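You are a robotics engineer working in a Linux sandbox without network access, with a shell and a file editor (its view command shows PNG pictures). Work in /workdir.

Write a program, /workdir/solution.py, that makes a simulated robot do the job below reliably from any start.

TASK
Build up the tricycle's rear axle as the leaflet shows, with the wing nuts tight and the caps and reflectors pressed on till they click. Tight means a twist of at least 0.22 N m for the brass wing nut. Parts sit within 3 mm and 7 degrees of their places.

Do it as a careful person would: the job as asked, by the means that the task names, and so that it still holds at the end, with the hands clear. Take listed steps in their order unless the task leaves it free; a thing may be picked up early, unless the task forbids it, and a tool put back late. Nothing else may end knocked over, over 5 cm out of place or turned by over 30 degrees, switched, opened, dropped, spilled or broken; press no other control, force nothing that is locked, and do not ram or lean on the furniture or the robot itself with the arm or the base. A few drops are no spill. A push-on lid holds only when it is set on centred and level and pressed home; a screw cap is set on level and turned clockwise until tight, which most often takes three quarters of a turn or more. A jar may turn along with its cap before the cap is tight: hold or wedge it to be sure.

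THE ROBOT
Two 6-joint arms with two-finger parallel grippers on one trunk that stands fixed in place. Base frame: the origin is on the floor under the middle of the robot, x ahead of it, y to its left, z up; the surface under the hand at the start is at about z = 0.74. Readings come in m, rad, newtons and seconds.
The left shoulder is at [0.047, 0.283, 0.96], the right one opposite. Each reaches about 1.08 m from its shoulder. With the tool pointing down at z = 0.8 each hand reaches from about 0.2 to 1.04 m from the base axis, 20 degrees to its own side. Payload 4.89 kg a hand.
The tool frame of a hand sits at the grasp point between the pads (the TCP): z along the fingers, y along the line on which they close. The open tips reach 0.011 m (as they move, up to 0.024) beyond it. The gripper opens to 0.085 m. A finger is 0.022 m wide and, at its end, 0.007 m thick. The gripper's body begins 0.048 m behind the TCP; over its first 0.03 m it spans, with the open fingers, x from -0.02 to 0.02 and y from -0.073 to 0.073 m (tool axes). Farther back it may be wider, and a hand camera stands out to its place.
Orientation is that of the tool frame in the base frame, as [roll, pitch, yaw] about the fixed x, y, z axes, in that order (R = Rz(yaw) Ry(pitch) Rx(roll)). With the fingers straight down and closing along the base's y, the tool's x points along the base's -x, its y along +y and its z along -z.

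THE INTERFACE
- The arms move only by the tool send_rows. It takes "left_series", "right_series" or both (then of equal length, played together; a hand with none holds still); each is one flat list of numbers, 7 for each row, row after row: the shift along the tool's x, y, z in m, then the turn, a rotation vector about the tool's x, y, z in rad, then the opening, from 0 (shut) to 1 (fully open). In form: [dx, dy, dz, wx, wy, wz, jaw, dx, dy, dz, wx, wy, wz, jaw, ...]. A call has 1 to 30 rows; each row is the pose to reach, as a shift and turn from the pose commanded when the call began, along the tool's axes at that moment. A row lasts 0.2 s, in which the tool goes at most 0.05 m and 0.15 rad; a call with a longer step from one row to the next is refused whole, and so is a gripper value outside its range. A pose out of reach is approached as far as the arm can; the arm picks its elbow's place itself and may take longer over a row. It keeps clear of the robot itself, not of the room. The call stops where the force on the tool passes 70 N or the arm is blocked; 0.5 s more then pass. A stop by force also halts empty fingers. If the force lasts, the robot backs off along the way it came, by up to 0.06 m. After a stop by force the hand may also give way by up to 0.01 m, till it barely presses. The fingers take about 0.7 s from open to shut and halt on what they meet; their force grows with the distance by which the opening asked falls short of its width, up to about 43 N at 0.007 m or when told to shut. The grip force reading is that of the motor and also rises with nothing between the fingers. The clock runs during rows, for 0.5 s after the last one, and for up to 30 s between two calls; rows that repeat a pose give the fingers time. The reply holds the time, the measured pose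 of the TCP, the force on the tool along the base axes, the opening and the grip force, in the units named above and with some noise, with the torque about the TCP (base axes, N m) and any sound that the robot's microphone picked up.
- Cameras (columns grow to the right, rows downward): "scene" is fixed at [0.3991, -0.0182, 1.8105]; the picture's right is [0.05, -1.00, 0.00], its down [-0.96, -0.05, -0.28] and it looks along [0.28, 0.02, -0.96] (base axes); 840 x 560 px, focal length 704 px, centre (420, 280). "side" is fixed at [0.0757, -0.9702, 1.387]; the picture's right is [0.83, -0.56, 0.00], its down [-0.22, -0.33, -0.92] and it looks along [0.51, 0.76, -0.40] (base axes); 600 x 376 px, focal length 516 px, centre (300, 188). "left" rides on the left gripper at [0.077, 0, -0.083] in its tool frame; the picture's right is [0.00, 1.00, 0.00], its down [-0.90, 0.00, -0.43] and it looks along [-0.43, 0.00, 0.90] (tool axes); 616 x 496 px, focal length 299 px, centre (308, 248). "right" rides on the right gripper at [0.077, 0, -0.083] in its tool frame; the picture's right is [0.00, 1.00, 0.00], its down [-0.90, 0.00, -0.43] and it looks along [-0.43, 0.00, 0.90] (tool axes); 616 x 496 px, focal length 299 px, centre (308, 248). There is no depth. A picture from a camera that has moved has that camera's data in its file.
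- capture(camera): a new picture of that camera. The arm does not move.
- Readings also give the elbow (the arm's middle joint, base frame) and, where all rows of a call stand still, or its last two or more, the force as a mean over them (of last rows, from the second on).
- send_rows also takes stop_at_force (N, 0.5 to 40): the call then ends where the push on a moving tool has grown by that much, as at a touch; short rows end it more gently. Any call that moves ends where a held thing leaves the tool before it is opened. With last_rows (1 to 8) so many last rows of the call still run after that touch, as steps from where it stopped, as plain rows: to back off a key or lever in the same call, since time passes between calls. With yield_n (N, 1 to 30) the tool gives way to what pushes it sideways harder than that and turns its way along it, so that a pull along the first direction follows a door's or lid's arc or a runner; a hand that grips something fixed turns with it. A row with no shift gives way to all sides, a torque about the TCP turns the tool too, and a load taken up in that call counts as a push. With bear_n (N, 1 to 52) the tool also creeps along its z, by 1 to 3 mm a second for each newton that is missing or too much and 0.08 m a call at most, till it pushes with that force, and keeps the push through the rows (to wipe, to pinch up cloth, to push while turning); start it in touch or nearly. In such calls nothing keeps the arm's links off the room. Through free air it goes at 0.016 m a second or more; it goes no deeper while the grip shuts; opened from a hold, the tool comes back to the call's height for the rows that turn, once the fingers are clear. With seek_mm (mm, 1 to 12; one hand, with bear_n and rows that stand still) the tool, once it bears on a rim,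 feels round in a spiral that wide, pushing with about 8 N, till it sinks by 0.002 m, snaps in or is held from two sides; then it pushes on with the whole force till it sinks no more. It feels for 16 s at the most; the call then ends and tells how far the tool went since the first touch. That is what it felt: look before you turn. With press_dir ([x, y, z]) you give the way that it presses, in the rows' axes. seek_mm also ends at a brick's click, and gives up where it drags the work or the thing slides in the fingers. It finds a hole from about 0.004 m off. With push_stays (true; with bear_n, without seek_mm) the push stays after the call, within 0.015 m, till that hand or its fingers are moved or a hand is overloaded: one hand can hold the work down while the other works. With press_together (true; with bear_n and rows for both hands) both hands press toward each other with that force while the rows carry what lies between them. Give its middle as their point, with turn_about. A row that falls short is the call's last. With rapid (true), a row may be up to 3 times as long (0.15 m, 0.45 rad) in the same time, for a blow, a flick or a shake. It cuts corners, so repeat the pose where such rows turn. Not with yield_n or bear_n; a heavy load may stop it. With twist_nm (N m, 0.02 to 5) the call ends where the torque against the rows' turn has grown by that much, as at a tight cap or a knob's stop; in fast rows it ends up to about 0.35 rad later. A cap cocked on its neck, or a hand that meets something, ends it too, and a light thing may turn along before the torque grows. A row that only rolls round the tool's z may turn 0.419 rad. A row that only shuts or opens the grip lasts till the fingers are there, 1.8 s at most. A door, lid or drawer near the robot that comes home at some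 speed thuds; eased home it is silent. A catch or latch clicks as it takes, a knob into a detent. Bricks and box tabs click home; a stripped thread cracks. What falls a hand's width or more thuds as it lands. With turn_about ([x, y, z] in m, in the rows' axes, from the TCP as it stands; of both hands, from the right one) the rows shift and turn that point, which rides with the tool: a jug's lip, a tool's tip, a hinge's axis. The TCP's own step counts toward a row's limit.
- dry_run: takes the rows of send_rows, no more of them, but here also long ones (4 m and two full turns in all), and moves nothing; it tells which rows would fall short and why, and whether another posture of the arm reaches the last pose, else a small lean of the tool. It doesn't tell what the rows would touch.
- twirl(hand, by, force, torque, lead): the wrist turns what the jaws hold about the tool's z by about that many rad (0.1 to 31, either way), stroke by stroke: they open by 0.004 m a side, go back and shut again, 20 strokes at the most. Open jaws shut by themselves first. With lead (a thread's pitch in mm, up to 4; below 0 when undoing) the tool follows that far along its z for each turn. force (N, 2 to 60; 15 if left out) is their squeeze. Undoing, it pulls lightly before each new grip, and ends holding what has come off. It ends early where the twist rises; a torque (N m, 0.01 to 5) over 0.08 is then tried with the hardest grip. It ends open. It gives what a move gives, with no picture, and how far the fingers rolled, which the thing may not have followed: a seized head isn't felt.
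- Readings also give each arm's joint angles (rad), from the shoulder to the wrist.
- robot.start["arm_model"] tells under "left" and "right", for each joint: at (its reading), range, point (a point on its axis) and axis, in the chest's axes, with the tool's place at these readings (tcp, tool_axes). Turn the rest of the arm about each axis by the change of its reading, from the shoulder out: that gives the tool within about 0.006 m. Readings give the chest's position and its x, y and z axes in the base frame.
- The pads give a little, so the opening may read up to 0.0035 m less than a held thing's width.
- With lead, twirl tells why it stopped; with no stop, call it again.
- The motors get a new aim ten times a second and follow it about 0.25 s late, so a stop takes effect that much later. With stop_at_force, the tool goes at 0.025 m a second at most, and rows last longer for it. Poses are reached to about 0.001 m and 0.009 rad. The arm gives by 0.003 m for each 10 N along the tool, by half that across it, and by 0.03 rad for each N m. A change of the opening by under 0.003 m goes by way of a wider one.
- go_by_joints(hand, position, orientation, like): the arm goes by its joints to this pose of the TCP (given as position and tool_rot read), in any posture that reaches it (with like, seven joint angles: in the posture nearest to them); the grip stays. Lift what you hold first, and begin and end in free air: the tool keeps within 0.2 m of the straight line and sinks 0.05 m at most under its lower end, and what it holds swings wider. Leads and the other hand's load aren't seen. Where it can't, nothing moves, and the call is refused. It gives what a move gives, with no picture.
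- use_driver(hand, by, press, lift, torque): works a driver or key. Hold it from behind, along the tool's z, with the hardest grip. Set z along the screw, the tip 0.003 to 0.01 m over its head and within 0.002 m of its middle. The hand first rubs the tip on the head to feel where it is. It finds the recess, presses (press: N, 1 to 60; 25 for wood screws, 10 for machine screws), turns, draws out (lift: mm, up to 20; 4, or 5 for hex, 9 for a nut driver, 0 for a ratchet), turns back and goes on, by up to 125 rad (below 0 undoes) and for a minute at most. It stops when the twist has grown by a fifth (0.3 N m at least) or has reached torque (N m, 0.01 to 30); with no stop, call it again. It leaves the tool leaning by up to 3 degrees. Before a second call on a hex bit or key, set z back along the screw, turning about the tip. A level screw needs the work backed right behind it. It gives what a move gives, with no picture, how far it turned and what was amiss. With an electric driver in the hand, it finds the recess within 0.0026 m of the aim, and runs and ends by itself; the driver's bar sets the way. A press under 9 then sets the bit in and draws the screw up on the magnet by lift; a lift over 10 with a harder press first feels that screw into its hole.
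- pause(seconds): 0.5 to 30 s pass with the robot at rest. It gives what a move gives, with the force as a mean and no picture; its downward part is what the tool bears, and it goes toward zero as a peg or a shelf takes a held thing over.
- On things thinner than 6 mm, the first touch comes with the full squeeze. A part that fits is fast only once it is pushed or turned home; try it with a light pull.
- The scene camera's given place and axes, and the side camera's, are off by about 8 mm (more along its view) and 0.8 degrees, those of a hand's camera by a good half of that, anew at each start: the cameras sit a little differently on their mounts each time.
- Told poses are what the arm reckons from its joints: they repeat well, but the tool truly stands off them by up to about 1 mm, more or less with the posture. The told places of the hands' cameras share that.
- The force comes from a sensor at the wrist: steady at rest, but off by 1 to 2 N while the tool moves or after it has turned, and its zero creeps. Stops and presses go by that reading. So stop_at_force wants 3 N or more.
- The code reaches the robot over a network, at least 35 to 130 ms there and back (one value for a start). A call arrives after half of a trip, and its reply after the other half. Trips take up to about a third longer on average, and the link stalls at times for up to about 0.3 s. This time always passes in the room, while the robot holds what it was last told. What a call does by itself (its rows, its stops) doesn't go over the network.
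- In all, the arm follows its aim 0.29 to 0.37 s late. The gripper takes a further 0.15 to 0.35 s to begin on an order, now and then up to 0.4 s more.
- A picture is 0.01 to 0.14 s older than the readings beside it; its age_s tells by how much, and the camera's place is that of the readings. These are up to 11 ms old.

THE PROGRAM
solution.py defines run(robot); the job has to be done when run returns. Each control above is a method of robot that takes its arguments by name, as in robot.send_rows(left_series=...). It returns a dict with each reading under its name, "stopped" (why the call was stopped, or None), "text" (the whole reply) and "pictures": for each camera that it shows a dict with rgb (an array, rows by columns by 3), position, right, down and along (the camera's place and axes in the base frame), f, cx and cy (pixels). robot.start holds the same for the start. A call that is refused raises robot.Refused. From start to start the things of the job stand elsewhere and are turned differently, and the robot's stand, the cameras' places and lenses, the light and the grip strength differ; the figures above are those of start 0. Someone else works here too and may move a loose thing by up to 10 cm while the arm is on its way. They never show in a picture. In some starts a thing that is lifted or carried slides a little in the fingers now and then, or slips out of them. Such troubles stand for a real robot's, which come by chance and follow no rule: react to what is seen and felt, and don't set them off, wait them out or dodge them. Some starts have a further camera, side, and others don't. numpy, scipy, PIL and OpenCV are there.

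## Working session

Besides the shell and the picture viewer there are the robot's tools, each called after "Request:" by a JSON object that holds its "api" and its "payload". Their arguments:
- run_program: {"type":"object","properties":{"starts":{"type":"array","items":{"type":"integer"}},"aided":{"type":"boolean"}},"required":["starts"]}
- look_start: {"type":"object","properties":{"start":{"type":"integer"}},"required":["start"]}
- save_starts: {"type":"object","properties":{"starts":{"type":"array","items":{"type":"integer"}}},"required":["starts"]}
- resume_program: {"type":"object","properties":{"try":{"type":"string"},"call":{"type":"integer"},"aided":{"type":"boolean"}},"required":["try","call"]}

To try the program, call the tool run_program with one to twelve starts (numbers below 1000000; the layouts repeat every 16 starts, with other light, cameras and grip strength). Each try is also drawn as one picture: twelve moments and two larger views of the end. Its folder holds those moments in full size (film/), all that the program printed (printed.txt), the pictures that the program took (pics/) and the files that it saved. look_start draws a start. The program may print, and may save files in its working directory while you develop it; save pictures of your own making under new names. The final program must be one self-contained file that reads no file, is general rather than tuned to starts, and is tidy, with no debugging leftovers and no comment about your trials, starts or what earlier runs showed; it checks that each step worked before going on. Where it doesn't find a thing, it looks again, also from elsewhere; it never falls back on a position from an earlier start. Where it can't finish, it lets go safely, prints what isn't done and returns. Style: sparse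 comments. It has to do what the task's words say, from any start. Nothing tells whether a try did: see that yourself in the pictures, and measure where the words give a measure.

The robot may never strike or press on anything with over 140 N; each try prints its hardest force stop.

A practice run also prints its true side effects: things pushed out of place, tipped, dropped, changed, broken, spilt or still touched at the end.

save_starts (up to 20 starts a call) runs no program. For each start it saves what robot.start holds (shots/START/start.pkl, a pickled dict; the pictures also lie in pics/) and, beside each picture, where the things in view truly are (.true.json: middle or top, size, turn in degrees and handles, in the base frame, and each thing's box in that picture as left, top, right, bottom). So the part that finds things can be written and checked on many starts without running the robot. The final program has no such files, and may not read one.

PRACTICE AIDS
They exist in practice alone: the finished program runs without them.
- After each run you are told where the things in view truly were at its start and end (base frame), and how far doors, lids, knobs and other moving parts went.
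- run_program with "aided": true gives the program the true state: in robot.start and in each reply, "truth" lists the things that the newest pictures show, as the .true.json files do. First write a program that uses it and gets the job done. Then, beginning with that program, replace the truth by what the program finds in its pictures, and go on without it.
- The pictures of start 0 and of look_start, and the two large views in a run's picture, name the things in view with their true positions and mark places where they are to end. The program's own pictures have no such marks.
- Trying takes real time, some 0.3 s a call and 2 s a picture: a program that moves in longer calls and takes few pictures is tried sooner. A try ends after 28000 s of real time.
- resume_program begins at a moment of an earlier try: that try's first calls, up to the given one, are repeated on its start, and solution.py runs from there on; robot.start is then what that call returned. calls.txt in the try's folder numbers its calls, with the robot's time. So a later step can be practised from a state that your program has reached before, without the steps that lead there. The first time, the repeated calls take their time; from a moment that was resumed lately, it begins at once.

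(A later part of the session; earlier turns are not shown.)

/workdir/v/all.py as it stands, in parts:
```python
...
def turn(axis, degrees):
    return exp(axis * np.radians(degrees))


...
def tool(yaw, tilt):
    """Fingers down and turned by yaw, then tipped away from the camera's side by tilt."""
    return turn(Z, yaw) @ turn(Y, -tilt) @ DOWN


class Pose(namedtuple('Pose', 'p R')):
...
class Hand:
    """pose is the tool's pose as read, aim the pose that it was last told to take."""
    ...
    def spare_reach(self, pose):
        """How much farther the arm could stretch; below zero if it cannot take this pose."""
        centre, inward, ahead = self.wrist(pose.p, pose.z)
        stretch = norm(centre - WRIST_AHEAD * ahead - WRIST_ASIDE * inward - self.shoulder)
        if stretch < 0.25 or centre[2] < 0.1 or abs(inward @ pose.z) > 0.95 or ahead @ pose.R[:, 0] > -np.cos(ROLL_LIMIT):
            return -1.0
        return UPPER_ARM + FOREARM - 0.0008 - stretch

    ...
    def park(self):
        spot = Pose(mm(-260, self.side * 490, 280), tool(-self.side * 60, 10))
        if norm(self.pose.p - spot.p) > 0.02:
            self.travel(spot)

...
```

```bash
cd /workdir && cat src/70_search.py; head -c 1200 runs/034_start170/printed.txt; cat dev/build.sh; cat solution.py
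```

```text
# ---------------------------------------------------------------- keeping track of the parts

AREAS = np.array([(-110, -200, 10), (-90, -400, 10), (20, -170, 10), (-160, 0, 10), (140, -300, 10), (60, -520, 10),
                  (-90, 0, 10), (-110, 200, 10), (20, 170, 10), (120, 300, 10), (-80, 370, 10), (70, 0, 80)]) / 1000


class Station:
    """The hands and the parts; a part whose pose is None has to be looked for."""

    def __init__(self, robot):
        self.robot, self.parts, self.hands, self.held = robot, leaflet(), [], None

    def obstacles(self, *without):
        return FIXTURES + [b for part in self.parts if part.pose and part not in (*without, self.held)
                           for b in part.shape.boxes(part.pose)]

    def hazards(self):
        """The obstacles, and a layer over the bench as high as any part that is not found yet."""
        return self.obstacles() + [box((-240, 290), (-700, 440), (-999, 2000 * part.shape.radius + 10))
                                   for part in self.parts if not part.pose]

    def use(self, hand):
        for other in self.hands:
            if other is not hand:
                other.park()
        return hand

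    def get_bearings(self):
        """Finds the bench and sets up both hands; gives the views taken on the way."""
        def take_hands(frame):
            self.hands = [Hand(self.robot, reply, name, side, frame, self.hazards) for name, side in SIDES]

        reply, cameras = self.robot.start, ('scene', 'left', 'right')
        frame, score = find_bench([View(reply['pictures'][name]) for name in cameras])
        note('bench', frame * 1e3, score)
        if score < 0.5:
            take_hands(frame)
            for hand in self.hands:
                hand.move(hand.aim.shifted(mm(-60, 80 * hand.side, 60)).spun(40 * hand.side))
            reply = self.hands[-1].reply
            frame, score = find_bench([View(self.robot.capture(camera=name)['pictures'][name]) for name in cameras])
            if score < 0.4:
                raise GiveUp('the axle stand is not in sight')
        take_hands(frame)
        return [view for hand in self.hands for view in self.use(hand).calibrate()]

    def sight(self, hand, part, pose, shifts=None):
        """Where a new picture shows the part near this pose, if it does."""
        view = hand.look()
        if shifts is None:
            shifts = (X, Y) if angle(view.o - pose.p, Z) < 65 else unit(cross(view.o - pose.p, Z))
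        seen, edges = snap([view], part.shape, pose, self.obstacles(part), shifts, Z if part.shape is NUT else ())
        note('sight', part.name, (seen.p - pose.p) * 1e3, round(edges, 2))
        return seen if edges > 0.4 else None

    def masked(self, view, part):
        """The view with the known things marked, so that they are not taken for this part."""
        brass, grey = [], GREY_BODIES + [lattice(*DECK.T)] * (part.shape is WHEEL)
        for other in self.parts:
            if other.pose and other is not part:
                (brass if other.shape.colour in ('brass', 'orange') else grey).extend(map(other.pose, other.shape.pieces))
        view.no_brass, view.no_grey = view.mask(brass), view.mask(grey)
        return view

    def views_of(self, part, spot, nearest):
        """Takes one view of the spot after another, each from a new side."""
        choices = [(hand, hand.viewpoints(spot, nearest, self.obstacles())) for hand in self.hands]
        hand, options = max(choices, key=lambda choice: len(choice[1]) + 100 * choice[0].side * spot[1])
        ways = []
        while options:
            pose, way, _ = options.pop(np.argmin([
                cost + 12 * norm(log(hand.pose.R.T @ pose.R)) + 150 * sum(np.exp(-angle(way, old) / 20) for old in ways)
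                for pose, way, cost in options]))
            try:
                self.use(hand).travel(pose, OPEN)
            except Retry:
                continue
            ways.append(way)
            yield self.masked(hand.look(), part)

    def inspect(self, part, spot, guess, sure, follow=True):
        """Sets the part's pose if it lies at this spot; gives the views taken."""
        shape, boxes, views, fits = part.shape, self.obstacles(), [], []
        guesses = [guess] if guess and norm(guess.p - spot) < shape.radius + 0.03 else []
        for view in itertools.islice(self.views_of(part, spot, 0.15 + 1.3 * shape.radius), 5):
            views.append(view)
            if len(views) >= 3:
                pose, colour, edges = fit = find_pose(views, shape, spot, boxes, guesses)
                note('inspect', part.name, spot * 1e3, pose.p * 1e3, angle(pose.z, Z), colour, edges)
                if follow and colour > 0.6 and edges > 0.4 and norm(pose(shape.middle) - spot) > shape.radius + 0.03:
                    return views + self.inspect(part, pose(shape.middle), part.store, sure, False)
                fits.append(fit)
                if edges > 0.58 or edges + colour < 0.9:
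                    break
        for pose, colour, edges in sorted(fits, key=lambda fit: fit.edges):
            air = distance(pose(shape.cloud), boxes).min()
            if min(edges, colour) > 0.45 and edges + 0.5 * colour > sure and air > -0.015 and shape.rests(pose, boxes):
                part.pose = pose.shifted(-Z * air) if abs(air) < 0.0015 else pose
        return views

    def find(self, part, guess=None, views=()):
        """Looks for the part in this pose and all over the bench, then once more from other sides."""
        part.pose, shape, boxes = None, part.shape, self.obstacles(part)
        chart = chart_of([self.masked(view, part) for view in views], shape, boxes)
        areas = sorted(AREAS, key=lambda area: norm(area - guess.p)) if guess else AREAS
        sweeps = [self.views_of(part, area, 0.3) for area in areas]
        for least, sure in ((0.2 if shape is PIN else 0.33, 0.95), (0.12, 0.84)):
            tried = []
            if guess:
                chart += chart_of(self.inspect(part, guess(shape.middle), guess, sure), shape, boxes)
            for sweep in [[]] + sweeps:
                chart += chart_of(itertools.islice(sweep, 1), shape, boxes)
                for score, spot in likely_spots(chart, shape)[:6]:
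                    if not part.pose and score > least and all(norm(spot - old) > 0.015 for old in tried):
                        note('spot', round(score, 2), spot * 1e3)
                        tried.append(spot)
                        chart += chart_of(self.inspect(part, spot, part.store, sure), shape, boxes)
                if part.pose:
                    return
        raise GiveUp(f'the {part.name} is nowhere to be seen')
t: 663.4
left_position: [0.5402, 0.529, 1.0204]
left_tool_rot: [3.138, 0.175, 2.095]
left_joint angles: [-0.588, -0.023, 0.0, 1.92, 1.89, 1.398, -1.635]
left_elbow: [0.056, 0.4092, 1.3852]
right_position: [0.507, -0.318, 0.7811]
right_tool_rot: [-2.97, 1.117, 3.128]
right_joint angles: [0.051, 1.136, 0.0, 2.51, 4.756, 1.801, 0.03]
right_elbow: [0.445, -0.393, 1.1388]
right hand out of reach, approached as far as the arm can: row 19 (row 19: joint 4 at its end (1 is at the shoulder); short by 0.025 m and 0.105 rad)
right joints allow a turn about the tool's z of: [2.967, -2.967]
{'stopped': None, 'text': 'right hand would fall short: row 2 (row 2: joint 4 at its end (1 is at the shoulder); short by 0.021 m and 0.0 rad; no clear posture reaches the last pose from here; it does with the tool turned by [-0.122, 0.0, -0.244] rad about the base axes)', 'right hand would fall short': 'row 2 (row 2: joint 4 at its end (1 is at the shoulder); short by 0.021 m and 0.0 rad; no clear posture reaches the last pose from here; it does with the tool turned by [-0.122, 0.0, -0.244] rad about the base axes)', 'truth': [{'name': 'axle spacer', 'centre': [0.797, 0.137, 0.84], 'size': [0.017, 0.017, 0.#!/bin/bash
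# build.sh dev|fault|final
cd /workdir; cat src/*.py > v/all.py; python dev/undef.py v/all.py | grep -v "undefined note"
case $1 in
dev) cat src/*.py dev/rec.py > solution.py;;
fault) cat src/*.py dev/rec.py dev/fault.py dev/cfg.py > solution.py;;
final) grep -v '^ *note(' v/all.py > solution.py; python dev/undef.py solution.py;;
esac
python -c "import ast;ast.parse(open('solution.py').read())"; wc -l solution.py
def run(robot):
    print('\n'.join(l for l in robot.start['text'].split('\n') if not l.startswith(('chest', 'left_f', 'left_g', 'left_c', 'left_w', 'right_f', 'right_g', 'right_c', 'right_w'))))
    print(robot.dry_run(right_series=[0, 0, -.01, 0, 0, 0, .5, 0, 0, -.03, 0, 0, 0, .5]))
```

```bash
cd /workdir && cat src/10_model.py src/20_parts.py
```

```text
"""Builds up the tricycle's rear axle in the order of the leaflet.

All planning is in the bench frame: its origin is on the bench top under the middle of the
axle stand, x points away from the robot and y runs along the axle. Each hand finds that
frame, and its own camera's seat, from the screws that hold the fixtures down.
"""
import functools
import itertools
import re
from collections import Counter, namedtuple

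import cv2
import numpy as np
from scipy import ndimage
from scipy.optimize import least_squares
from scipy.spatial.transform import Rotation

X, Y, Z = np.eye(3)
DOWN = np.diag([-1.0, 1.0, -1.0])
OPEN = 0.085
norm = np.linalg.norm


class GiveUp(Exception):
    """The job cannot go on."""


class Retry(Exception):
    """This attempt at a part has failed; the part has to be found again."""


class Moved(Retry):
    """The part has moved, through no fault of the grip that was chosen."""


def mm(*values):
    return np.array(values, float) / 1000


def unit(v):
    return v / max(norm(v), 1e-12)


def cross(a, b):
    return np.array([a[1] * b[2] - a[2] * b[1], a[2] * b[0] - a[0] * b[2], a[0] * b[1] - a[1] * b[0]])


def exp(w):
    return cv2.Rodrigues(np.asarray(w, float))[0]


def log(R):
    return Rotation.from_matrix(R).as_rotvec()


def turn(axis, degrees):
    return exp(axis * np.radians(degrees))


def angle(a, b):
    return np.degrees(np.arccos(np.clip(unit(a) @ unit(b), -1, 1)))


def swing(a, b):
    """Rotation vector of the least turn from direction a to direction b."""
    axis = cross(a, b)
    if norm(axis) < 1e-9:
        axis = cross(a, X if abs(a[0]) < 0.9 else Y)
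    return unit(axis) * np.radians(angle(a, b))


def tool(yaw, tilt):
    """Fingers down and turned by yaw, then tipped away from the camera's side by tilt."""
    return turn(Z, yaw) @ turn(Y, -tilt) @ DOWN


class Pose(namedtuple('Pose', 'p R')):
    def __matmul__(self, other):
        return Pose(self.p + self.R @ other.p, self.R @ other.R)

    def __invert__(self):
        return Pose(-self.R.T @ self.p, self.R.T)

    def __call__(self, points):
        return points @ self.R.T + self.p

    @property
    def z(self):
        return self.R[:, 2]

    def shifted(self, shift):
        return Pose(self.p + shift, self.R)

    def spun(self, degrees):
        return Pose(self.p, self.R @ turn(Z, degrees))


def facing(p, z):
    """The pose with this z axis and a level y axis."""
    y = unit(cross(Z, z) if abs(z[2]) < 0.999 else cross(z, X))
    return Pose(p, np.c_[cross(y, z), y, z])


def lattice(*axes):
    return np.array(list(itertools.product(*axes)), float)


def box(x, y, z):
    return mm(sorted(x), sorted(y), sorted(z)).T


def pair(x, y, z):
    return [box(x, y, z), box(x, (-y[0], -y[1]), z)]


# ---------------------------------------------------------------- the work station

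BENCH = box((-224, 290), (-1500, 428), (-45, 0))
SCREWS = np.vstack([
    lattice((-176, -84), (-403, -247), (9,)),
    lattice((-176, -138), (-203, 203), (9,)),
    lattice((-3, 103), (-379, -321, 321, 379), (9,)),
    lattice((-175, -105), (247, 403), (9,)),
    lattice((-58, 58), (-73, 73), (12,))]) / 1000
WOODEN = [
    BENCH,
    box((-183, -131), (-210, 210), (0, 8)),
    box((-183, -77), (-410, -240), (0, 8)),
    box((-182, -98), (240, 410), (0, 8)),
    box((-160, -120), (281, 289), (8, 21)),
    box((-160, -120), (361, 369), (8, 21)),
    box((-109, -91), (-284, -266), (8, 30)),
    box((-109, -91), (-384, -366), (8, 30)),
    box((-167, -149), (-276, -264), (8, 13)),
    box((-167, -149), (-386, -374), (8, 13)),
    *pair((-168, -146), (32, 48), (8, 12)),
    *pair((-166, -148), (84, 96), (8, 13)),
    *pair((-166, -148), (124, 136), (8, 13)),
    *pair((-170, -144), (172, 188), (8, 12)),
    *pair((-10, 110), (315, 385), (0, 8)),
    *pair((12, 88), (329, 371), (8, 32)),
    *pair((2, 98), (339, 361), (8, 20)),
    box((-65, 65), (-80, 80), (0, 11)),
    box((-35, 35), (-55, 55), (11, 90)),
    box((88, 290), (-215, 215), (0, 82))]
FLOORS = [b for b in WOODEN if b[1, 2] < 0.0115]
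DECK = box((-53, 47), (-85, 85), (88, 118))
GREY = [
    # the pegs, studs and axle of the tricycle
    *pair((-65, -53), (42, 54), (96, 108)),
    *pair((-7, 1), (54, 62), (118, 132)),
    box((-8, 2), (-175, 175), (95, 105)),
    # the wall and the leaflet
    box((290, 400), (-1500, 1000), (-45, 1000)),
    *[box((50 + 0.55 * low, 290), (-213, 213), (low, high))
      for low, high in itertools.pairwise([*range(80, 160, 10), *range(160, 361, 25)])],
    # the seat post, saddle and leaflet of the next job
    box((-139, -104), (-638, -480), (0, 5)),
    box((-104, 80), (-575, -545), (0, 5)),
    box((-59, -34), (-573, -548), (0, 85)),
    box((-142, 100), (-1000, -668), (0, 60)),
    *[box((80 + 33 * k, 290), (-1100, -620), (60 * k, 60 + 60 * k)) for k in range(5)]]
FIXTURES = WOODEN + [DECK] + GREY
OFF_BENCH = [box((-400, -224), (-700, 600), (0, 0)), box((-400, 290), (428, 600), (0, 0))]
GREY_BODIES = [lattice(*[np.linspace(low, high, int((high - low) / 0.06) + 2) for low, high in b.T])
               for b in GREY + OFF_BENCH + [screw + box((-4, 4), (-4, 4), (0, 0)) for screw in SCREWS]]


def distance(points, boxes):
    """Signed distance from each point to the nearest box."""
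    points, boxes = np.atleast_2d(points).astype(np.float32), np.asarray(boxes, np.float32)
    near = ((boxes[:, 0] < points.max(0) + 0.09) & (boxes[:, 1] > points.min(0) - 0.09)).all(1)
    if not near.any():
        return np.full(len(points), 0.09)
    d = [np.maximum(boxes[near, 0, i] - points[:, i, None], points[:, i, None] - boxes[near, 1, i])
         for i in range(3)]
    outside = np.sqrt(sum(np.maximum(e, 0) ** 2 for e in d))
    return (outside + np.minimum(np.maximum(np.maximum(d[0], d[1]), d[2]), 0)).min(1)


def hidden(eye, points, boxes):
    """Whether a box stands between the eye and each point."""
    rays, boxes = np.float32(points - eye + 1e-9), np.float32(np.reshape(boxes, (-1, 2, 3)) - eye)
    enter, leave = 0, 1
    for i in range(3):
        a, b = boxes[:, 0, i, None] / rays[:, i], boxes[:, 1, i, None] / rays[:, i]
        enter, leave = np.maximum(enter, np.minimum(a, b)), np.minimum(leave, np.maximum(a, b))
    return (enter < leave).any(0)


# ---------------------------------------------------------------- the gripper's shape

def tip_reach(gap):
    """How far the fingertips stand out beyond the TCP at this opening."""
    return np.sqrt(0.05715 ** 2 - (gap / 2 - 0.0047) ** 2) - 0.0328


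def rings(profile, n=24):
    """Points of a body turned about z, from (radius, z) in mm."""
    t = np.linspace(0, 2 * np.pi, n, endpoint=False)
    return np.vstack([np.c_[r * np.cos(t), r * np.sin(t), np.full(n, z)] for r, z in profile]) / 1000


PAD = lattice((-11, -5.5, 0, 5.5, 11), (0, 7), (0, -5, -10, -16)) / 1000
KNUCKLE = np.vstack([lattice((-11, 0, 11), (0, 12), (-22, -30, -38)),
                     lattice((-14, 0, 14), (0, 15, 30), (-42, -55))]) / 1000
BODY = np.vstack([lattice((-20, 0, 20), (-70, -55, -40, -20, 0, 20, 40, 55, 70), (-62, -80)) / 1000,
                  lattice((-19, 0, 19), (-50, -25, 0, 25, 50), (-48,)) / 1000,
                  lattice((-56, -35), (-18, 0, 18), (-84, -105, -126)) / 1000,
                  lattice((62, 80, 98), (-16, 0, 16), (-81, -98, -115)) / 1000,
                  rings([(40, z) for z in (-100, -125, -150, -175, -200)], 12)])


def fingers(points, gap):
    one = points + [0, gap / 2, tip_reach(gap)]
    return np.vstack([one, one * [1, -1, 1]])


# ---------------------------------------------------------------- the parts
# A part's z is its axis and points the way it would come off the tricycle.

Grip = namedtuple('Grip', 'R places costs width')


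def round_grips(width, low, high, best, spins=(0,), slants=range(-180, 180, 15), aside=0, floor=-99):
    """Tool poses that pinch the stretch low..high of the axis, with the fingers slanted to it.

    The pads touch this far aside of the axis along x, and the fingertips stay above the floor.
    """
    width, lines = width / 1000, lattice((-aside, aside), (0,), np.linspace(low, high, 9)) / 1000
    tip, grips = tip_reach(width), []
    middles = lattice((-10, -8, -4, 0, 4, 8, 10), (0,), (2, -0.3, -2.5, -3.5, -4.5, -8)) / 1000 + tip * Z
    for spin, slant in itertools.product(spins, slants):
        R = turn(Z, spin) @ tool(0, slant)
        places = lines.mean(0) - middles @ R.T
        on_pad = (lines - places[:, None]) @ R
        inside = np.minimum(0.011 - abs(on_pad[..., 0]), tip - on_pad[..., 2])
        hold = np.sqrt(np.clip((inside - min(0.001, (high - low) / 8000)) / 0.003, 0, 1)).reshape(-1, 2, 9).mean(2).min(1)
        costs = 5 * (1 - hold) + 30 * abs(middles[:, 0]) + (spin % 90 > 0)
        if best is not None:
            costs += min(abs(slant - best), 15 + abs(slant + best)) / 40
        fine = (hold > min(0.4, (high - low) / 20)) & (places[:, 2] + (fingers(PAD, width) @ R[2]).min() > floor / 1000)
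        if fine.any():
            grips.append(Grip(R, places[fine], costs[fine], width))
    return grips


def flat_grips(width, *depths):
    """Tool poses that pinch the end faces, with the fingertips this far short of the axis."""
    middles = np.outer(mm(*depths) + tip_reach(width / 1000), Z)
    return [Grip(R, -middles @ R.T, 0.3 * np.arange(len(depths)), width / 1000)
            for R in (turn(X, 90), turn(X, 90) @ turn(Z, 180))]


def spread(grips, xs):
    """The same grips at several places along the part's x."""
    return [grip._replace(places=grip.places + x * X, costs=grip.costs + 25 * abs(x)) for grip in grips for x in xs]


def wing(side):
    outline = ((7.5, 3), (19, 7.2), (20.4, 9.4), (20.4, 19.3), (18.8, 21.9), (15.5, 22.4), (12.3, 20.8), (6.5, 10.7))
    return np.array([(side * r, y, z) for r, z in outline for y in (-2, 2)]) / 1000


class Shape:
    """pieces: convex point sets; rims: (radius, z) of the circles on its end faces, in mm;
    spins: the turns about z that leave it the same; bore: radius of the hole through it."""

    def __init__(self, name, colour, pieces, rims, grips, spins=range(0, 360, 15), reversible=False, bore=0, cells=None):
        self.name, self.colour, self.pieces, self.grips = name, colour, pieces, grips
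        self.spins, self.reversible, self.cells = spins, reversible, cells or pieces
        self.rims = [rings([rim]) for rim in rims]
        self.bore = [rings([rim]) for rim in rims if rim[0] == bore]
        self.points, self.cloud = np.vstack(pieces), np.vstack(self.cells)
        self.middle = (self.points.min(0) + self.points.max(0)) / 2
        self.radius = norm(self.points - self.middle, axis=1).max()

    def boxes(self, pose):
        return [np.array([cell.min(0), cell.max(0)]) for cell in map(pose, self.cells)]

    def rests(self, pose, boxes):
        return distance(pose(np.vstack([self.cloud, self.middle])), boxes).min() < 0.004 + self.radius / 10


TYRE = rings([(56, -11), (64, -11), (69, -8), (71.5, -3), (71.5, 3), (69, 8), (64, 11), (56, 11)], 48)
HUB = rings([(12, -19), (12, 19)])
SPACER = Shape('spacer', 'black', [rings([(8.5, -12), (8.5, 12)])], lattice((5.7, 8.5), (-12, 12)),
               round_grips(17, -12, 12, -90) + flat_grips(24, -7, -3, 0), reversible=True)
WASHER = Shape('washer', 'brass', [rings([(14, -1.25), (14, 1.25)])], lattice((5.85,), (-1.25, 1.25)),
               round_grips(28, -1.2, 1.2, -75) + flat_grips(2.5, -3, 3, 7), reversible=True, bore=5.85)
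WHEEL = Shape('wheel', 'wheel', [TYRE, HUB], [*lattice((5.7, 12), (-19, 19)), (56, -11), (56, 11)],
              flat_grips(22, 51) + round_grips(24, 10, 19, 0, slants=range(-45, 46, 15), floor=6), reversible=True,
              cells=[HUB, rings([(52, -4), (52, 4)])]
              + [TYRE.reshape(-1, 48, 3)[:, [k - 4, k - 2, k]].reshape(-1, 3) for k in range(0, 48, 4)])
PIN = Shape('linch pin', 'steel',
            [rings([(3.3, 10.5), (4.5, 14.5), (4.5, 19.5), (3.6, 20.5)]), rings([(4.5, -1.5), (4.5, 7), (3.3, 10.5)]),
             rings([(0.8, -20.5), (2, -17), (2, -1.5)])], [],
            round_grips(9, -1, 20, 15) + round_grips(9, 13, 20, 180, slants=(-75, -60, -45, 45, 60, 75)))
CAP = Shape('cap', 'cream', [rings([(13, -9.5), (13, 4.5), (11.5, 7.5), (7, 9.5)])], [(5.7, -9.5), (13, -9.5)],
            round_grips(26, -9, 6, -75) + flat_grips(19, -8, -4))
TREAD = Shape('tread', 'black', [lattice((-78, 78), (-28, 28), (-3, 3)) / 1000], [],
              spread(round_grips(56, -3, 3, 0, slants=range(-45, 46, 15)), mm(0, -30, 30, -60, 60)),
              (0, 180), cells=[lattice((x, x + 26), (-28, 0, 28), (-3, 3)) / 1000 for x in range(-78, 78, 26)])
REFLECTOR = Shape('reflector', 'orange', [rings([(12.5, -5.5), (12.5, 4.5), (11, 5.5)])],
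                  [(3.2, -5.5), (12.5, -5.5), (12.3, 4.7)], round_grips(25, -5, 4, -60) + flat_grips(11, -4, 3))
NUT = Shape('wing nut', 'brass', [rings([(8.5, 0), (7.2, 10.7)]), wing(1), wing(-1)],
            [(4, 0), (8.5, 0), (4, 10.7), (7.2, 10.7)],
            round_grips(17, 0, 10.5, None, (-20, 0, 20), np.arange(-60, 61, 7.5))
            + round_grips(40.8, 9.5, 19.5, None, (72, 90, 108), np.arange(-180, 180, 7.5), aside=15), (0, 180), bore=4)


class Part:
    """A part, the place it is kept in, its place on the tricycle, and how far it slides on to get there."""

    def __init__(self, shape, side, store, home, run):
        self.shape, self.store, self.home, self.run = shape, store, home, run / 1000
        self.name = {1: 'left ', 0: '', -1: 'right '}[side] + shape.name
        self.pose, self.done, self.doubted = store, False, False
        self.failures, self.pushes, self.stops = [], [], []

    def sits(self, pose):
        """Whether it is far enough on in this pose to stay there by itself."""
        offset, length = (~self.home)(pose.p), np.ptp(self.shape.points[:, 2])
        reach = self.run + 0.001 if self.shape is NUT else max(0.004, self.run - 0.75 * length - 0.003)
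        return norm(offset[:2]) < 0.006 and -0.008 < offset[2] < reach


def leaflet():
    def on_axle(shape, sides, store, y, run):
        return [Part(shape, s, facing(mm(*store) * [1, s, 1], s * Y), facing(mm(-3, s * y, 100), s * Y), run) for s in sides]

    return [
        *on_axle(SPACER, (-1, 1), (-157, 40, 17.2), 97, 90),
        *on_axle(WASHER, (1, -1), (-157, 90, 22.5), 110.5, 66),
        *on_axle(WHEEL, (-1, 1), (50, 350, 79.3), 131, 63),
        *on_axle(WASHER, (1, -1), (-157, 130, 22.5), 151.3, 25),
        *[Part(PIN, s, facing(mm(-100, 50 * s - 325, 32), Z), facing(mm(-3, s * 158, 106.5), Z), 19) for s in (-1, 1)],
        *on_axle(CAP, (1, -1), (-157, 179.5, 21.5), 173, 11.5),
        Part(TREAD, 0, facing(mm(-140, 325, 24), Z).spun(90), facing(mm(-3, 0, 121), Z).spun(90), 13.4),
        *[Part(NUT, s, None, facing(mm(-3, s * 58, 124), Z), 7.4) for s in (1, -1)],
        *[Part(REFLECTOR, s, facing(mm(-158, 55 * s - 325, 21), -X), facing(mm(-65, s * 48, 102), -X), 5.5) for s in (-1, 1)]]
```

```bash
cd /workdir && cat dev/rec.py && cat dev/lib.py && cat dev/ed.py && cat src/30_vision.py | head -60
```

```text
import pickle, time, json, inspect, sys
np.set_printoptions(precision=1, suppress=True, linewidth=200)
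_look, _shots, _jobs, _log = Hand.look, [], [], open('log.txt', 'w')
def _say(pl):
    a, b = pl.start @ pl.grip, pl.end @ pl.grip
    return f"{pl.cost:.1f} {pl.hand.name} w{pl.width*1e3:.0f} off {(~pl.grip).p*1e3} tilt {angle(a.z,-Z):.0f}>{angle(b.z,-Z):.0f} turn {np.degrees(norm(log(a.R.T@b.R))):.0f} to {pl.end.p*1e3}"
def note(*a):
    t = max([h.reply['t'] for h in _jobs[0].hands] + [0])
    _log.write(f'{t:6.1f} ' + ' '.join(_say(x) if isinstance(x, Plan) else f'{x:.4g}' if isinstance(x, (float, np.floating)) else str(x)[:200] for x in a) + '\n'); _log.flush()
_print = print
def print(*a):
    _print(*a); note('PRINT', *a)
_init = Job.__init__
def _job_init(self, robot):
    _init(self, robot); _jobs.append(self)
    cap = robot.capture
    class R:
        def __getattr__(s, k): return getattr(robot, k)
        def capture(s, **kw):
            r = cap(**kw); self.truth = r.get('truth'); return r
    self.robot = R()
Job.__init__ = _job_init
def _saving_look(self, *a, **k):
    v = _look(self, *a, **k)
    f = sys._getframe(1); who = []; part = pose = None
    while f and len(who) < 4:
        who.append(f.f_code.co_name)
        if part is None: part = f.f_locals.get('part') or f.f_locals.get('nut')
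        if pose is None and f.f_code.co_name == 'sight': pose = tuple(f.f_locals['pose'])
        f = f.f_back
    job = _jobs[0]
    _shots.append(dict(n=len(_shots), hand=self.name, who=who, part=job.parts.index(part) if part in job.parts else None, expect=pose, p=self.pose.p, R=self.pose.R, gap=self.gap, frame=self.frame, seat=self.seat, gain=self.gain,
                       poses=[q.pose and tuple(q.pose) for q in job.parts], truth=job.truth, t=self.reply['t'], tag=''))
    pickle.dump(_shots, open('shots.pkl', 'wb'))
    return v
Hand.look = _saving_look
_cal = Hand.calibrate
def _calibrate(self):
    r = _cal(self); note('frame', self.name, self.frame * 1e3, self.seat * 1e3); return r
Hand.calibrate = _calibrate
_play = Hand.play
def _traced_play(self, *a, **k):
    try:
        return _play(self, *a, **k)
    finally:
        _trace.write(f"{self.reply['t']:6.1f} {self.name} {sys._getframe(1).f_code.co_name}<{sys._getframe(2).f_code.co_name} {self.pose.p*1e3} F{self.force} T{self.torque*100} gap {self.gap*1e3:.1f} {' '.join(l for l in self.reply['text'].split(chr(10)) if l.startswith('heard'))} {self.stopped or ''}\n"); _trace.flush()
_trace = open('trace.txt', 'w')
Hand.play = _traced_play
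import glob, pickle, json, time, sys, os
for _f in sorted(glob.glob('/workdir/src/*.py')): exec(compile(open(_f).read(), _f, 'exec'))
note=lambda *a: None
np.set_printoptions(precision=2, suppress=True, linewidth=170)
def trueO(s):
    for t in json.load(open(f'/workdir/shots/{s%16}/pics/000_scene.true.json'))['things']:
        if 'reflector' in t['name']: return np.array([t['centre'][0]+.158,t['centre'][1]+.27,.74])
def show(T,cols,f='/workdir/v/a.png'):
    T=T+[T[0]*0]*(-len(T)%cols)
    cv2.imwrite(f,np.vstack([np.hstack(T[i:i+cols]) for i in range(0,len(T),cols)])[...,::-1])
def load_run(d):
    shots = pickle.load(open(d + '/shots.pkl', 'rb'))
    files = [f for f in sorted(glob.glob(d + '/pics/*.png')) if not os.path.basename(f).startswith('000') and ('left' in f or 'right' in f)]
    assert len(files) == len(shots), (len(files), len(shots))
    for s, f in zip(shots, files): s['file'] = f
    return shots
def picture(f):
    j = json.load(open(f[:-4] + '.json')); j['rgb'] = cv2.imread(f)[..., ::-1]
    return j
def view_of(s, frame=None, seat=None):
    return View(picture(s['file']), s['frame'] if frame is None else frame, s['seat'] if seat is None else seat, s['gain'])
SECOND = [(-204,-14),(-30,-228),(-15,-420),(-130,-150),(-59,-130),(-78,-166),(-40,-267),(175,-259),(-12,-180),(-185,-427),(-215,-380),(-197,-451),(26,-430),(-76,-185),(-94,-146),(-41,-220)]
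FIRST = [(21,-188),(19,-155),(178,-261),(-81,-145),(-214,-304),(54,-209),(-97,-214),(-178,-434),(-70,-428),(-151,-231),(154,-280),(18,-425),(-111,-442),(-48,-126),(-63,-198),(-143,-327)]
def crop(im,uv,r,out=200,interp=cv2.INTER_LINEAR):
    s=out/(2*r); return cv2.warpAffine(np.ascontiguousarray(im),np.array([[s,0,-(uv[0]-r)*s],[0,s,-(uv[1]-r)*s]]),(out,out),flags=interp)
_view_of=view_of
def view_of(s,frame=None,seat=None):
    v=_view_of(s,frame,seat); P=Pose(s['p'],s['R'])
    if frame is not None:
        P=~Pose(frame[:3],exp(Z*frame[3]))@Pose(s['frame'][:3],exp(Z*s['frame'][3]))@P
    v.no_finger=v.mask([f for pts in (PAD,np.vstack([PAD[PAD[:,2]<-0.012],KNUCKLE])) for f in np.split(P(fingers(pts,s['gap'])),2)],.001)
    return v
def overlay(v,shape,P,out=200,mask=False,grow=1.4):
    c=P(shape.middle); uv=v.project(c); r=grow*shape.radius*v.f/norm(c-v.o)
    im=v.raw
    if mask:
        a,b=colour_map(v,shape.colour); im=np.dstack([a,a,1-b])*255
    t=crop(im.astype(np.uint8),uv,r,out)
    for piece in shape.pieces:
        h=cv2.convexHull((((v.project(P(piece))-uv+r)*out/(2*r))*16).astype(np.int32)); cv2.polylines(t,[h],True,(0,255,255) if not mask else (255,0,0),1,cv2.LINE_AA,4)
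    return t
class Fake:
    def __init__(s,k): s.start=pickle.load(open(f'/workdir/shots/{k%16}/start.pkl','rb'))
def fake_hands(k,obst,O=None):
    r=Fake(k); return [Hand(r,r.start,n,s,np.r_[trueO(k) if O is None else O,0],obst) for n,s in (('left',1),('right',-1))]
def say(pl):
    if not pl: return 'NONE'
    a,b=pl.start@pl.grip,pl.end@pl.grip
    return f"{pl.cost:.1f} {pl.hand.name} w{pl.width*1e3:.0f} slant {np.degrees(np.arctan2(-pl.grip.R[2,0],-pl.grip.R[2,2])):.0f} off {(~pl.grip).p*1e3} z {a.z} {b.z if angle(a.z,b.z)>1 else ''} turn {np.degrees(norm(log(a.R.T@b.R))):.0f} spare {pl.hand.spare_reach(a)*1e3:.0f} {pl.hand.spare_reach(b)*1e3:.0f}"
def near_views(S,i,n,where='store',P=leaflet(),sep=18,cone=30):
    C=[]; tgt=getattr(P[i],where)
    for s in S:
        q=s['poses'][i]
        if q is None or norm(q[0]-tgt.p)>.001 or (s['part']==i and s['who'][2]=='fit' and where=='store'): continue
        H=Pose(s['p'],s['R']); c=(~H)(tgt.p)-CAMERA
        if angle(c,np.array([-.2,0,1]))<cone: C.append((norm(c),s['n'],s,unit(H(CAMERA)-tgt.p)))
    used=[];out=[]
    for d,_,s,w in sorted(C):
        if len(used)<n and all(angle(w,u)>sep for u in used): used.append(w); out.append(s)
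    return out
KEY={'spacer':'spacer','washer':'washer','wheel':'wheel','linch pin':'pin','cap':'cap','tread':'tread','wing nut':'nut','reflector':'reflector'}
def cases(name=''):
    """(run, part index, close-up shots, true centre, true tilt, all shots)"""
    P=leaflet(); out=[]
    for d in sorted(glob.glob('/workdir/runs/016_*')):
        k=int(d[-2:]); S=load_run(d); O=trueO(k)
        for i in sorted({s['part'] for s in S if s['who'][0]=='run' and s['part'] is not None}):
            if name not in P[i].shape.name: continue
            C=[s for s in S if s['who'][0]=='run' and s['part']==i]
            c=[(np.array(t['centre'])-O,t['tilt']) for s in C for t in s['truth'] if KEY[P[i].shape.name] in t['name']]
            c=[x for x in c if x[0][2]>-.01 and not any(j!=i and q.shape is P[i].shape and norm(q.store.p-x[0])<.013 for j,q in enumerate(P))]
            if c: out.append((k,i,C,*c[0],S))
    return out
def sub(f,a,b,n=1):
    s=open(f).read(); assert s.count(a)>=1,(f,a); open(f,'w').write(s.replace(a,b) if n==0 else s.replace(a,b,n))
def between(f,a,b,new):
    s=open(f).read(); i=s.index(a); j=s.index(b,i) if b else len(s); open(f,'w').write(s[:i]+new+s[j:])


# ---------------------------------------------------------------- seeing

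WOOD = np.array([1.0, 0.74, 0.46], np.float32)


def ramp(value, zero, one):
    return np.clip((value - zero) / (one - zero), 0, 1)


class View:
    """A picture, with its camera's pose in the bench frame."""

    def __init__(self, picture, frame=np.zeros(4), seat=np.zeros(6), gain=1.0):
        self.raw, self.gain = picture['rgb'], gain
        axes = np.array([picture['right'], picture['down'], picture['along']]).T
        self.told = np.array(picture['position']), Rotation.from_matrix(axes).as_matrix()
        self.f = picture['f']
        self.centre = np.array([picture['cx'], picture['cy']]) - 0.5
        self.size = np.array(self.raw.shape[1::-1])
        self.no_finger = self.no_grey = self.no_brass = self.mask([])
        self.place(frame, seat)

    def place(self, frame, seat):
        """frame: the bench's x, y, z and yaw in the base frame; seat: the camera's shift and turn."""
        o, R = self.told
        back = exp(-Z * frame[3])
        self.o, self.R = back @ (o + R @ seat[:3] - frame[:3]), back @ R @ exp(seat[3:])

    def tones(self):
        return np.log(np.float32(self.raw) + 25) @ np.float32([[0.3, 1.5, 0], [0.5, -1.5, 1], [0.2, 0, -1]])

    def hues(self):
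        """Red, green over red, and blue over green."""
        r, g, b = np.moveaxis(cv2.GaussianBlur(np.float32(self.raw), (0, 0), 0.6) * self.gain, 2, 0)
        return r, (g + 3) / (r + 3), (b + 3) / (g + 3)

    def wood_gain(self):
        """Colour gains that give the bench top its usual hue."""
        top = lattice(np.arange(-0.2, 0.08, 0.01), np.arange(-0.46, 0.42, 0.01), (0,))
        rgb = np.float32(self.sample(self.raw, top))
        wood = np.median(rgb[(rgb[:, 0] > 60) & (rgb[:, 1] > 1.2 * rgb[:, 2])], 0)
        return WOOD * wood[0] / wood

    def project(self, points):
        c = (points - self.o) @ self.R
        return c[..., :2] / np.maximum(c[..., 2:], 1e-3) * self.f + self.centre

    def shows(self, uv, border=0):
        return ((uv >= border) & (uv <= self.size - 1 - border)).all(-1)

    def sample(self, image, points):
        uv = np.round(self.project(points)).astype(int)
        inside = self.shows(uv)
        uv[~inside] = 0
        values = image[uv[..., 1], uv[..., 0]]
        values[~inside] = 0
        return values
```

```bash
cd /workdir && cat > dev/dry.py <<'EOF'
import pickle
def note(*a): pass
def run(robot):
    rng = np.random.default_rng(1)
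    hands = [Hand(robot, robot.start, n, s, np.array([0.8, 0.04, 0.74, 0]), lambda: FIXTURES) for n, s in SIDES]
    for h in hands: h.park()
    out = []
    while len(out) < 1500:
        h = hands[len(out) % 2]
        p = mm(rng.uniform(-340, 150), rng.uniform(-500, 420), rng.choice([rng.uniform(0, 60), rng.uniform(0, 330)]))
        R = turn(turn(Z, rng.uniform(0, 360)) @ X, 91 * rng.uniform() ** 0.5) @ tool(rng.uniform(0, 360), 0)
        goal = Pose(p, R)
        if h.spare_reach(goal) < 0.002: continue
        leg = h.leg(h.aim, goal)
        if min(h.spare_reach(q) for q in leg) < 0.002: continue
        if len(leg) > 30: leg = [leg[int(i)] for i in np.linspace(0, len(leg) - 1, 30)]
        series = [np.r_[(~h.aim)(q.p), log(h.aim.R.T @ q.R), 0.5] for q in leg]
        try:
            text = robot.dry_run(**{f'{h.name}_series': np.ravel(series).tolist()})['text']
        except robot.Refused as e:
            text = 'REFUSED ' + str(e)
        out.append((h.name, [tuple(q) for q in leg], text))
    pickle.dump(out, open('dry.pkl', 'wb'))
EOF
cat src/[1-5]*.py dev/dry.py > solution.py
```

```text
(no output)
```

Request:
{"api": "run_program", "payload": {"starts": [0], "aided": true}}

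```text
start 0: the program ran to its end; ended at 143 s after 1502 calls; force stops 0; side effects: none; picture: runs/035_start0/film.png
truly, at the start (base frame, m): axle spacer middle [0.643, 0.08, 0.757], turned 0.0 degrees; axle washer middle [0.643, 0.13, 0.763], turned 0.0 degrees; axle washer middle [0.643, 0.17, 0.763], turned 0.0 degrees; repainted wheel middle [0.85, 0.39, 0.82], turned 0.0 degrees; linch pin middle [0.7, -0.235, 0.772], turned -90.0 degrees; axle spacer middle [0.643, 0.0, 0.757], turned 0.0 degrees; axle washer middle [0.643, -0.05, 0.763], turned 0.0 degrees; axle washer middle [0.643, -0.09, 0.763], turned 0.0 degrees; repainted wheel middle [0.85, -0.31, 0.82], turned 0.0 degrees; linch pin middle [0.7, -0.335, 0.772], turned -90.0 degrees; rubber tread middle [0.66, 0.365, 0.764], turned -90.0 degrees; axle cap middle [0.643, 0.219, 0.762], turned 0.0 degrees; tail reflector middle [0.642, -0.23, 0.761], turned -90.0 degrees; brass wing nut middle [0.821, -0.148, 0.751], turned 147.0 degrees; axle cap middle [0.643, -0.14, 0.762], turned 0.0 degrees; tail reflector middle [0.642, -0.34, 0.761], turned -90.0 degrees
truly, at the end (base frame, m): axle spacer middle [0.643, 0.08, 0.757], turned 0.0 degrees; axle washer middle [0.643, 0.13, 0.763], turned 0.0 degrees; axle washer middle [0.643, 0.17, 0.763], turned 0.0 degrees; repainted wheel middle [0.85, 0.39, 0.82], turned 0.0 degrees; linch pin middle [0.7, -0.235, 0.772], turned -90.0 degrees; axle spacer middle [0.643, 0.0, 0.757], turned 0.0 degrees; axle washer middle [0.643, -0.05, 0.763], turned 0.0 degrees; axle washer middle [0.643, -0.09, 0.763], turned 0.0 degrees; repainted wheel middle [0.85, -0.31, 0.82], turned 0.0 degrees; linch pin middle [0.7, -0.335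, 0.772], turned -90.0 degrees; rubber tread middle [0.66, 0.365, 0.764], turned -90.0 degrees; axle cap middle [0.643, 0.219, 0.762], turned 0.0 degrees; tail reflector middle [0.642, -0.23, 0.761], turned -90.0 degrees; brass wing nut middle [0.821, -0.148, 0.751], turned 147.0 degrees; axle cap middle [0.643, -0.14, 0.762], turned 0.0 degrees; tail reflector middle [0.642, -0.34, 0.761], turned -90.0 degrees
```

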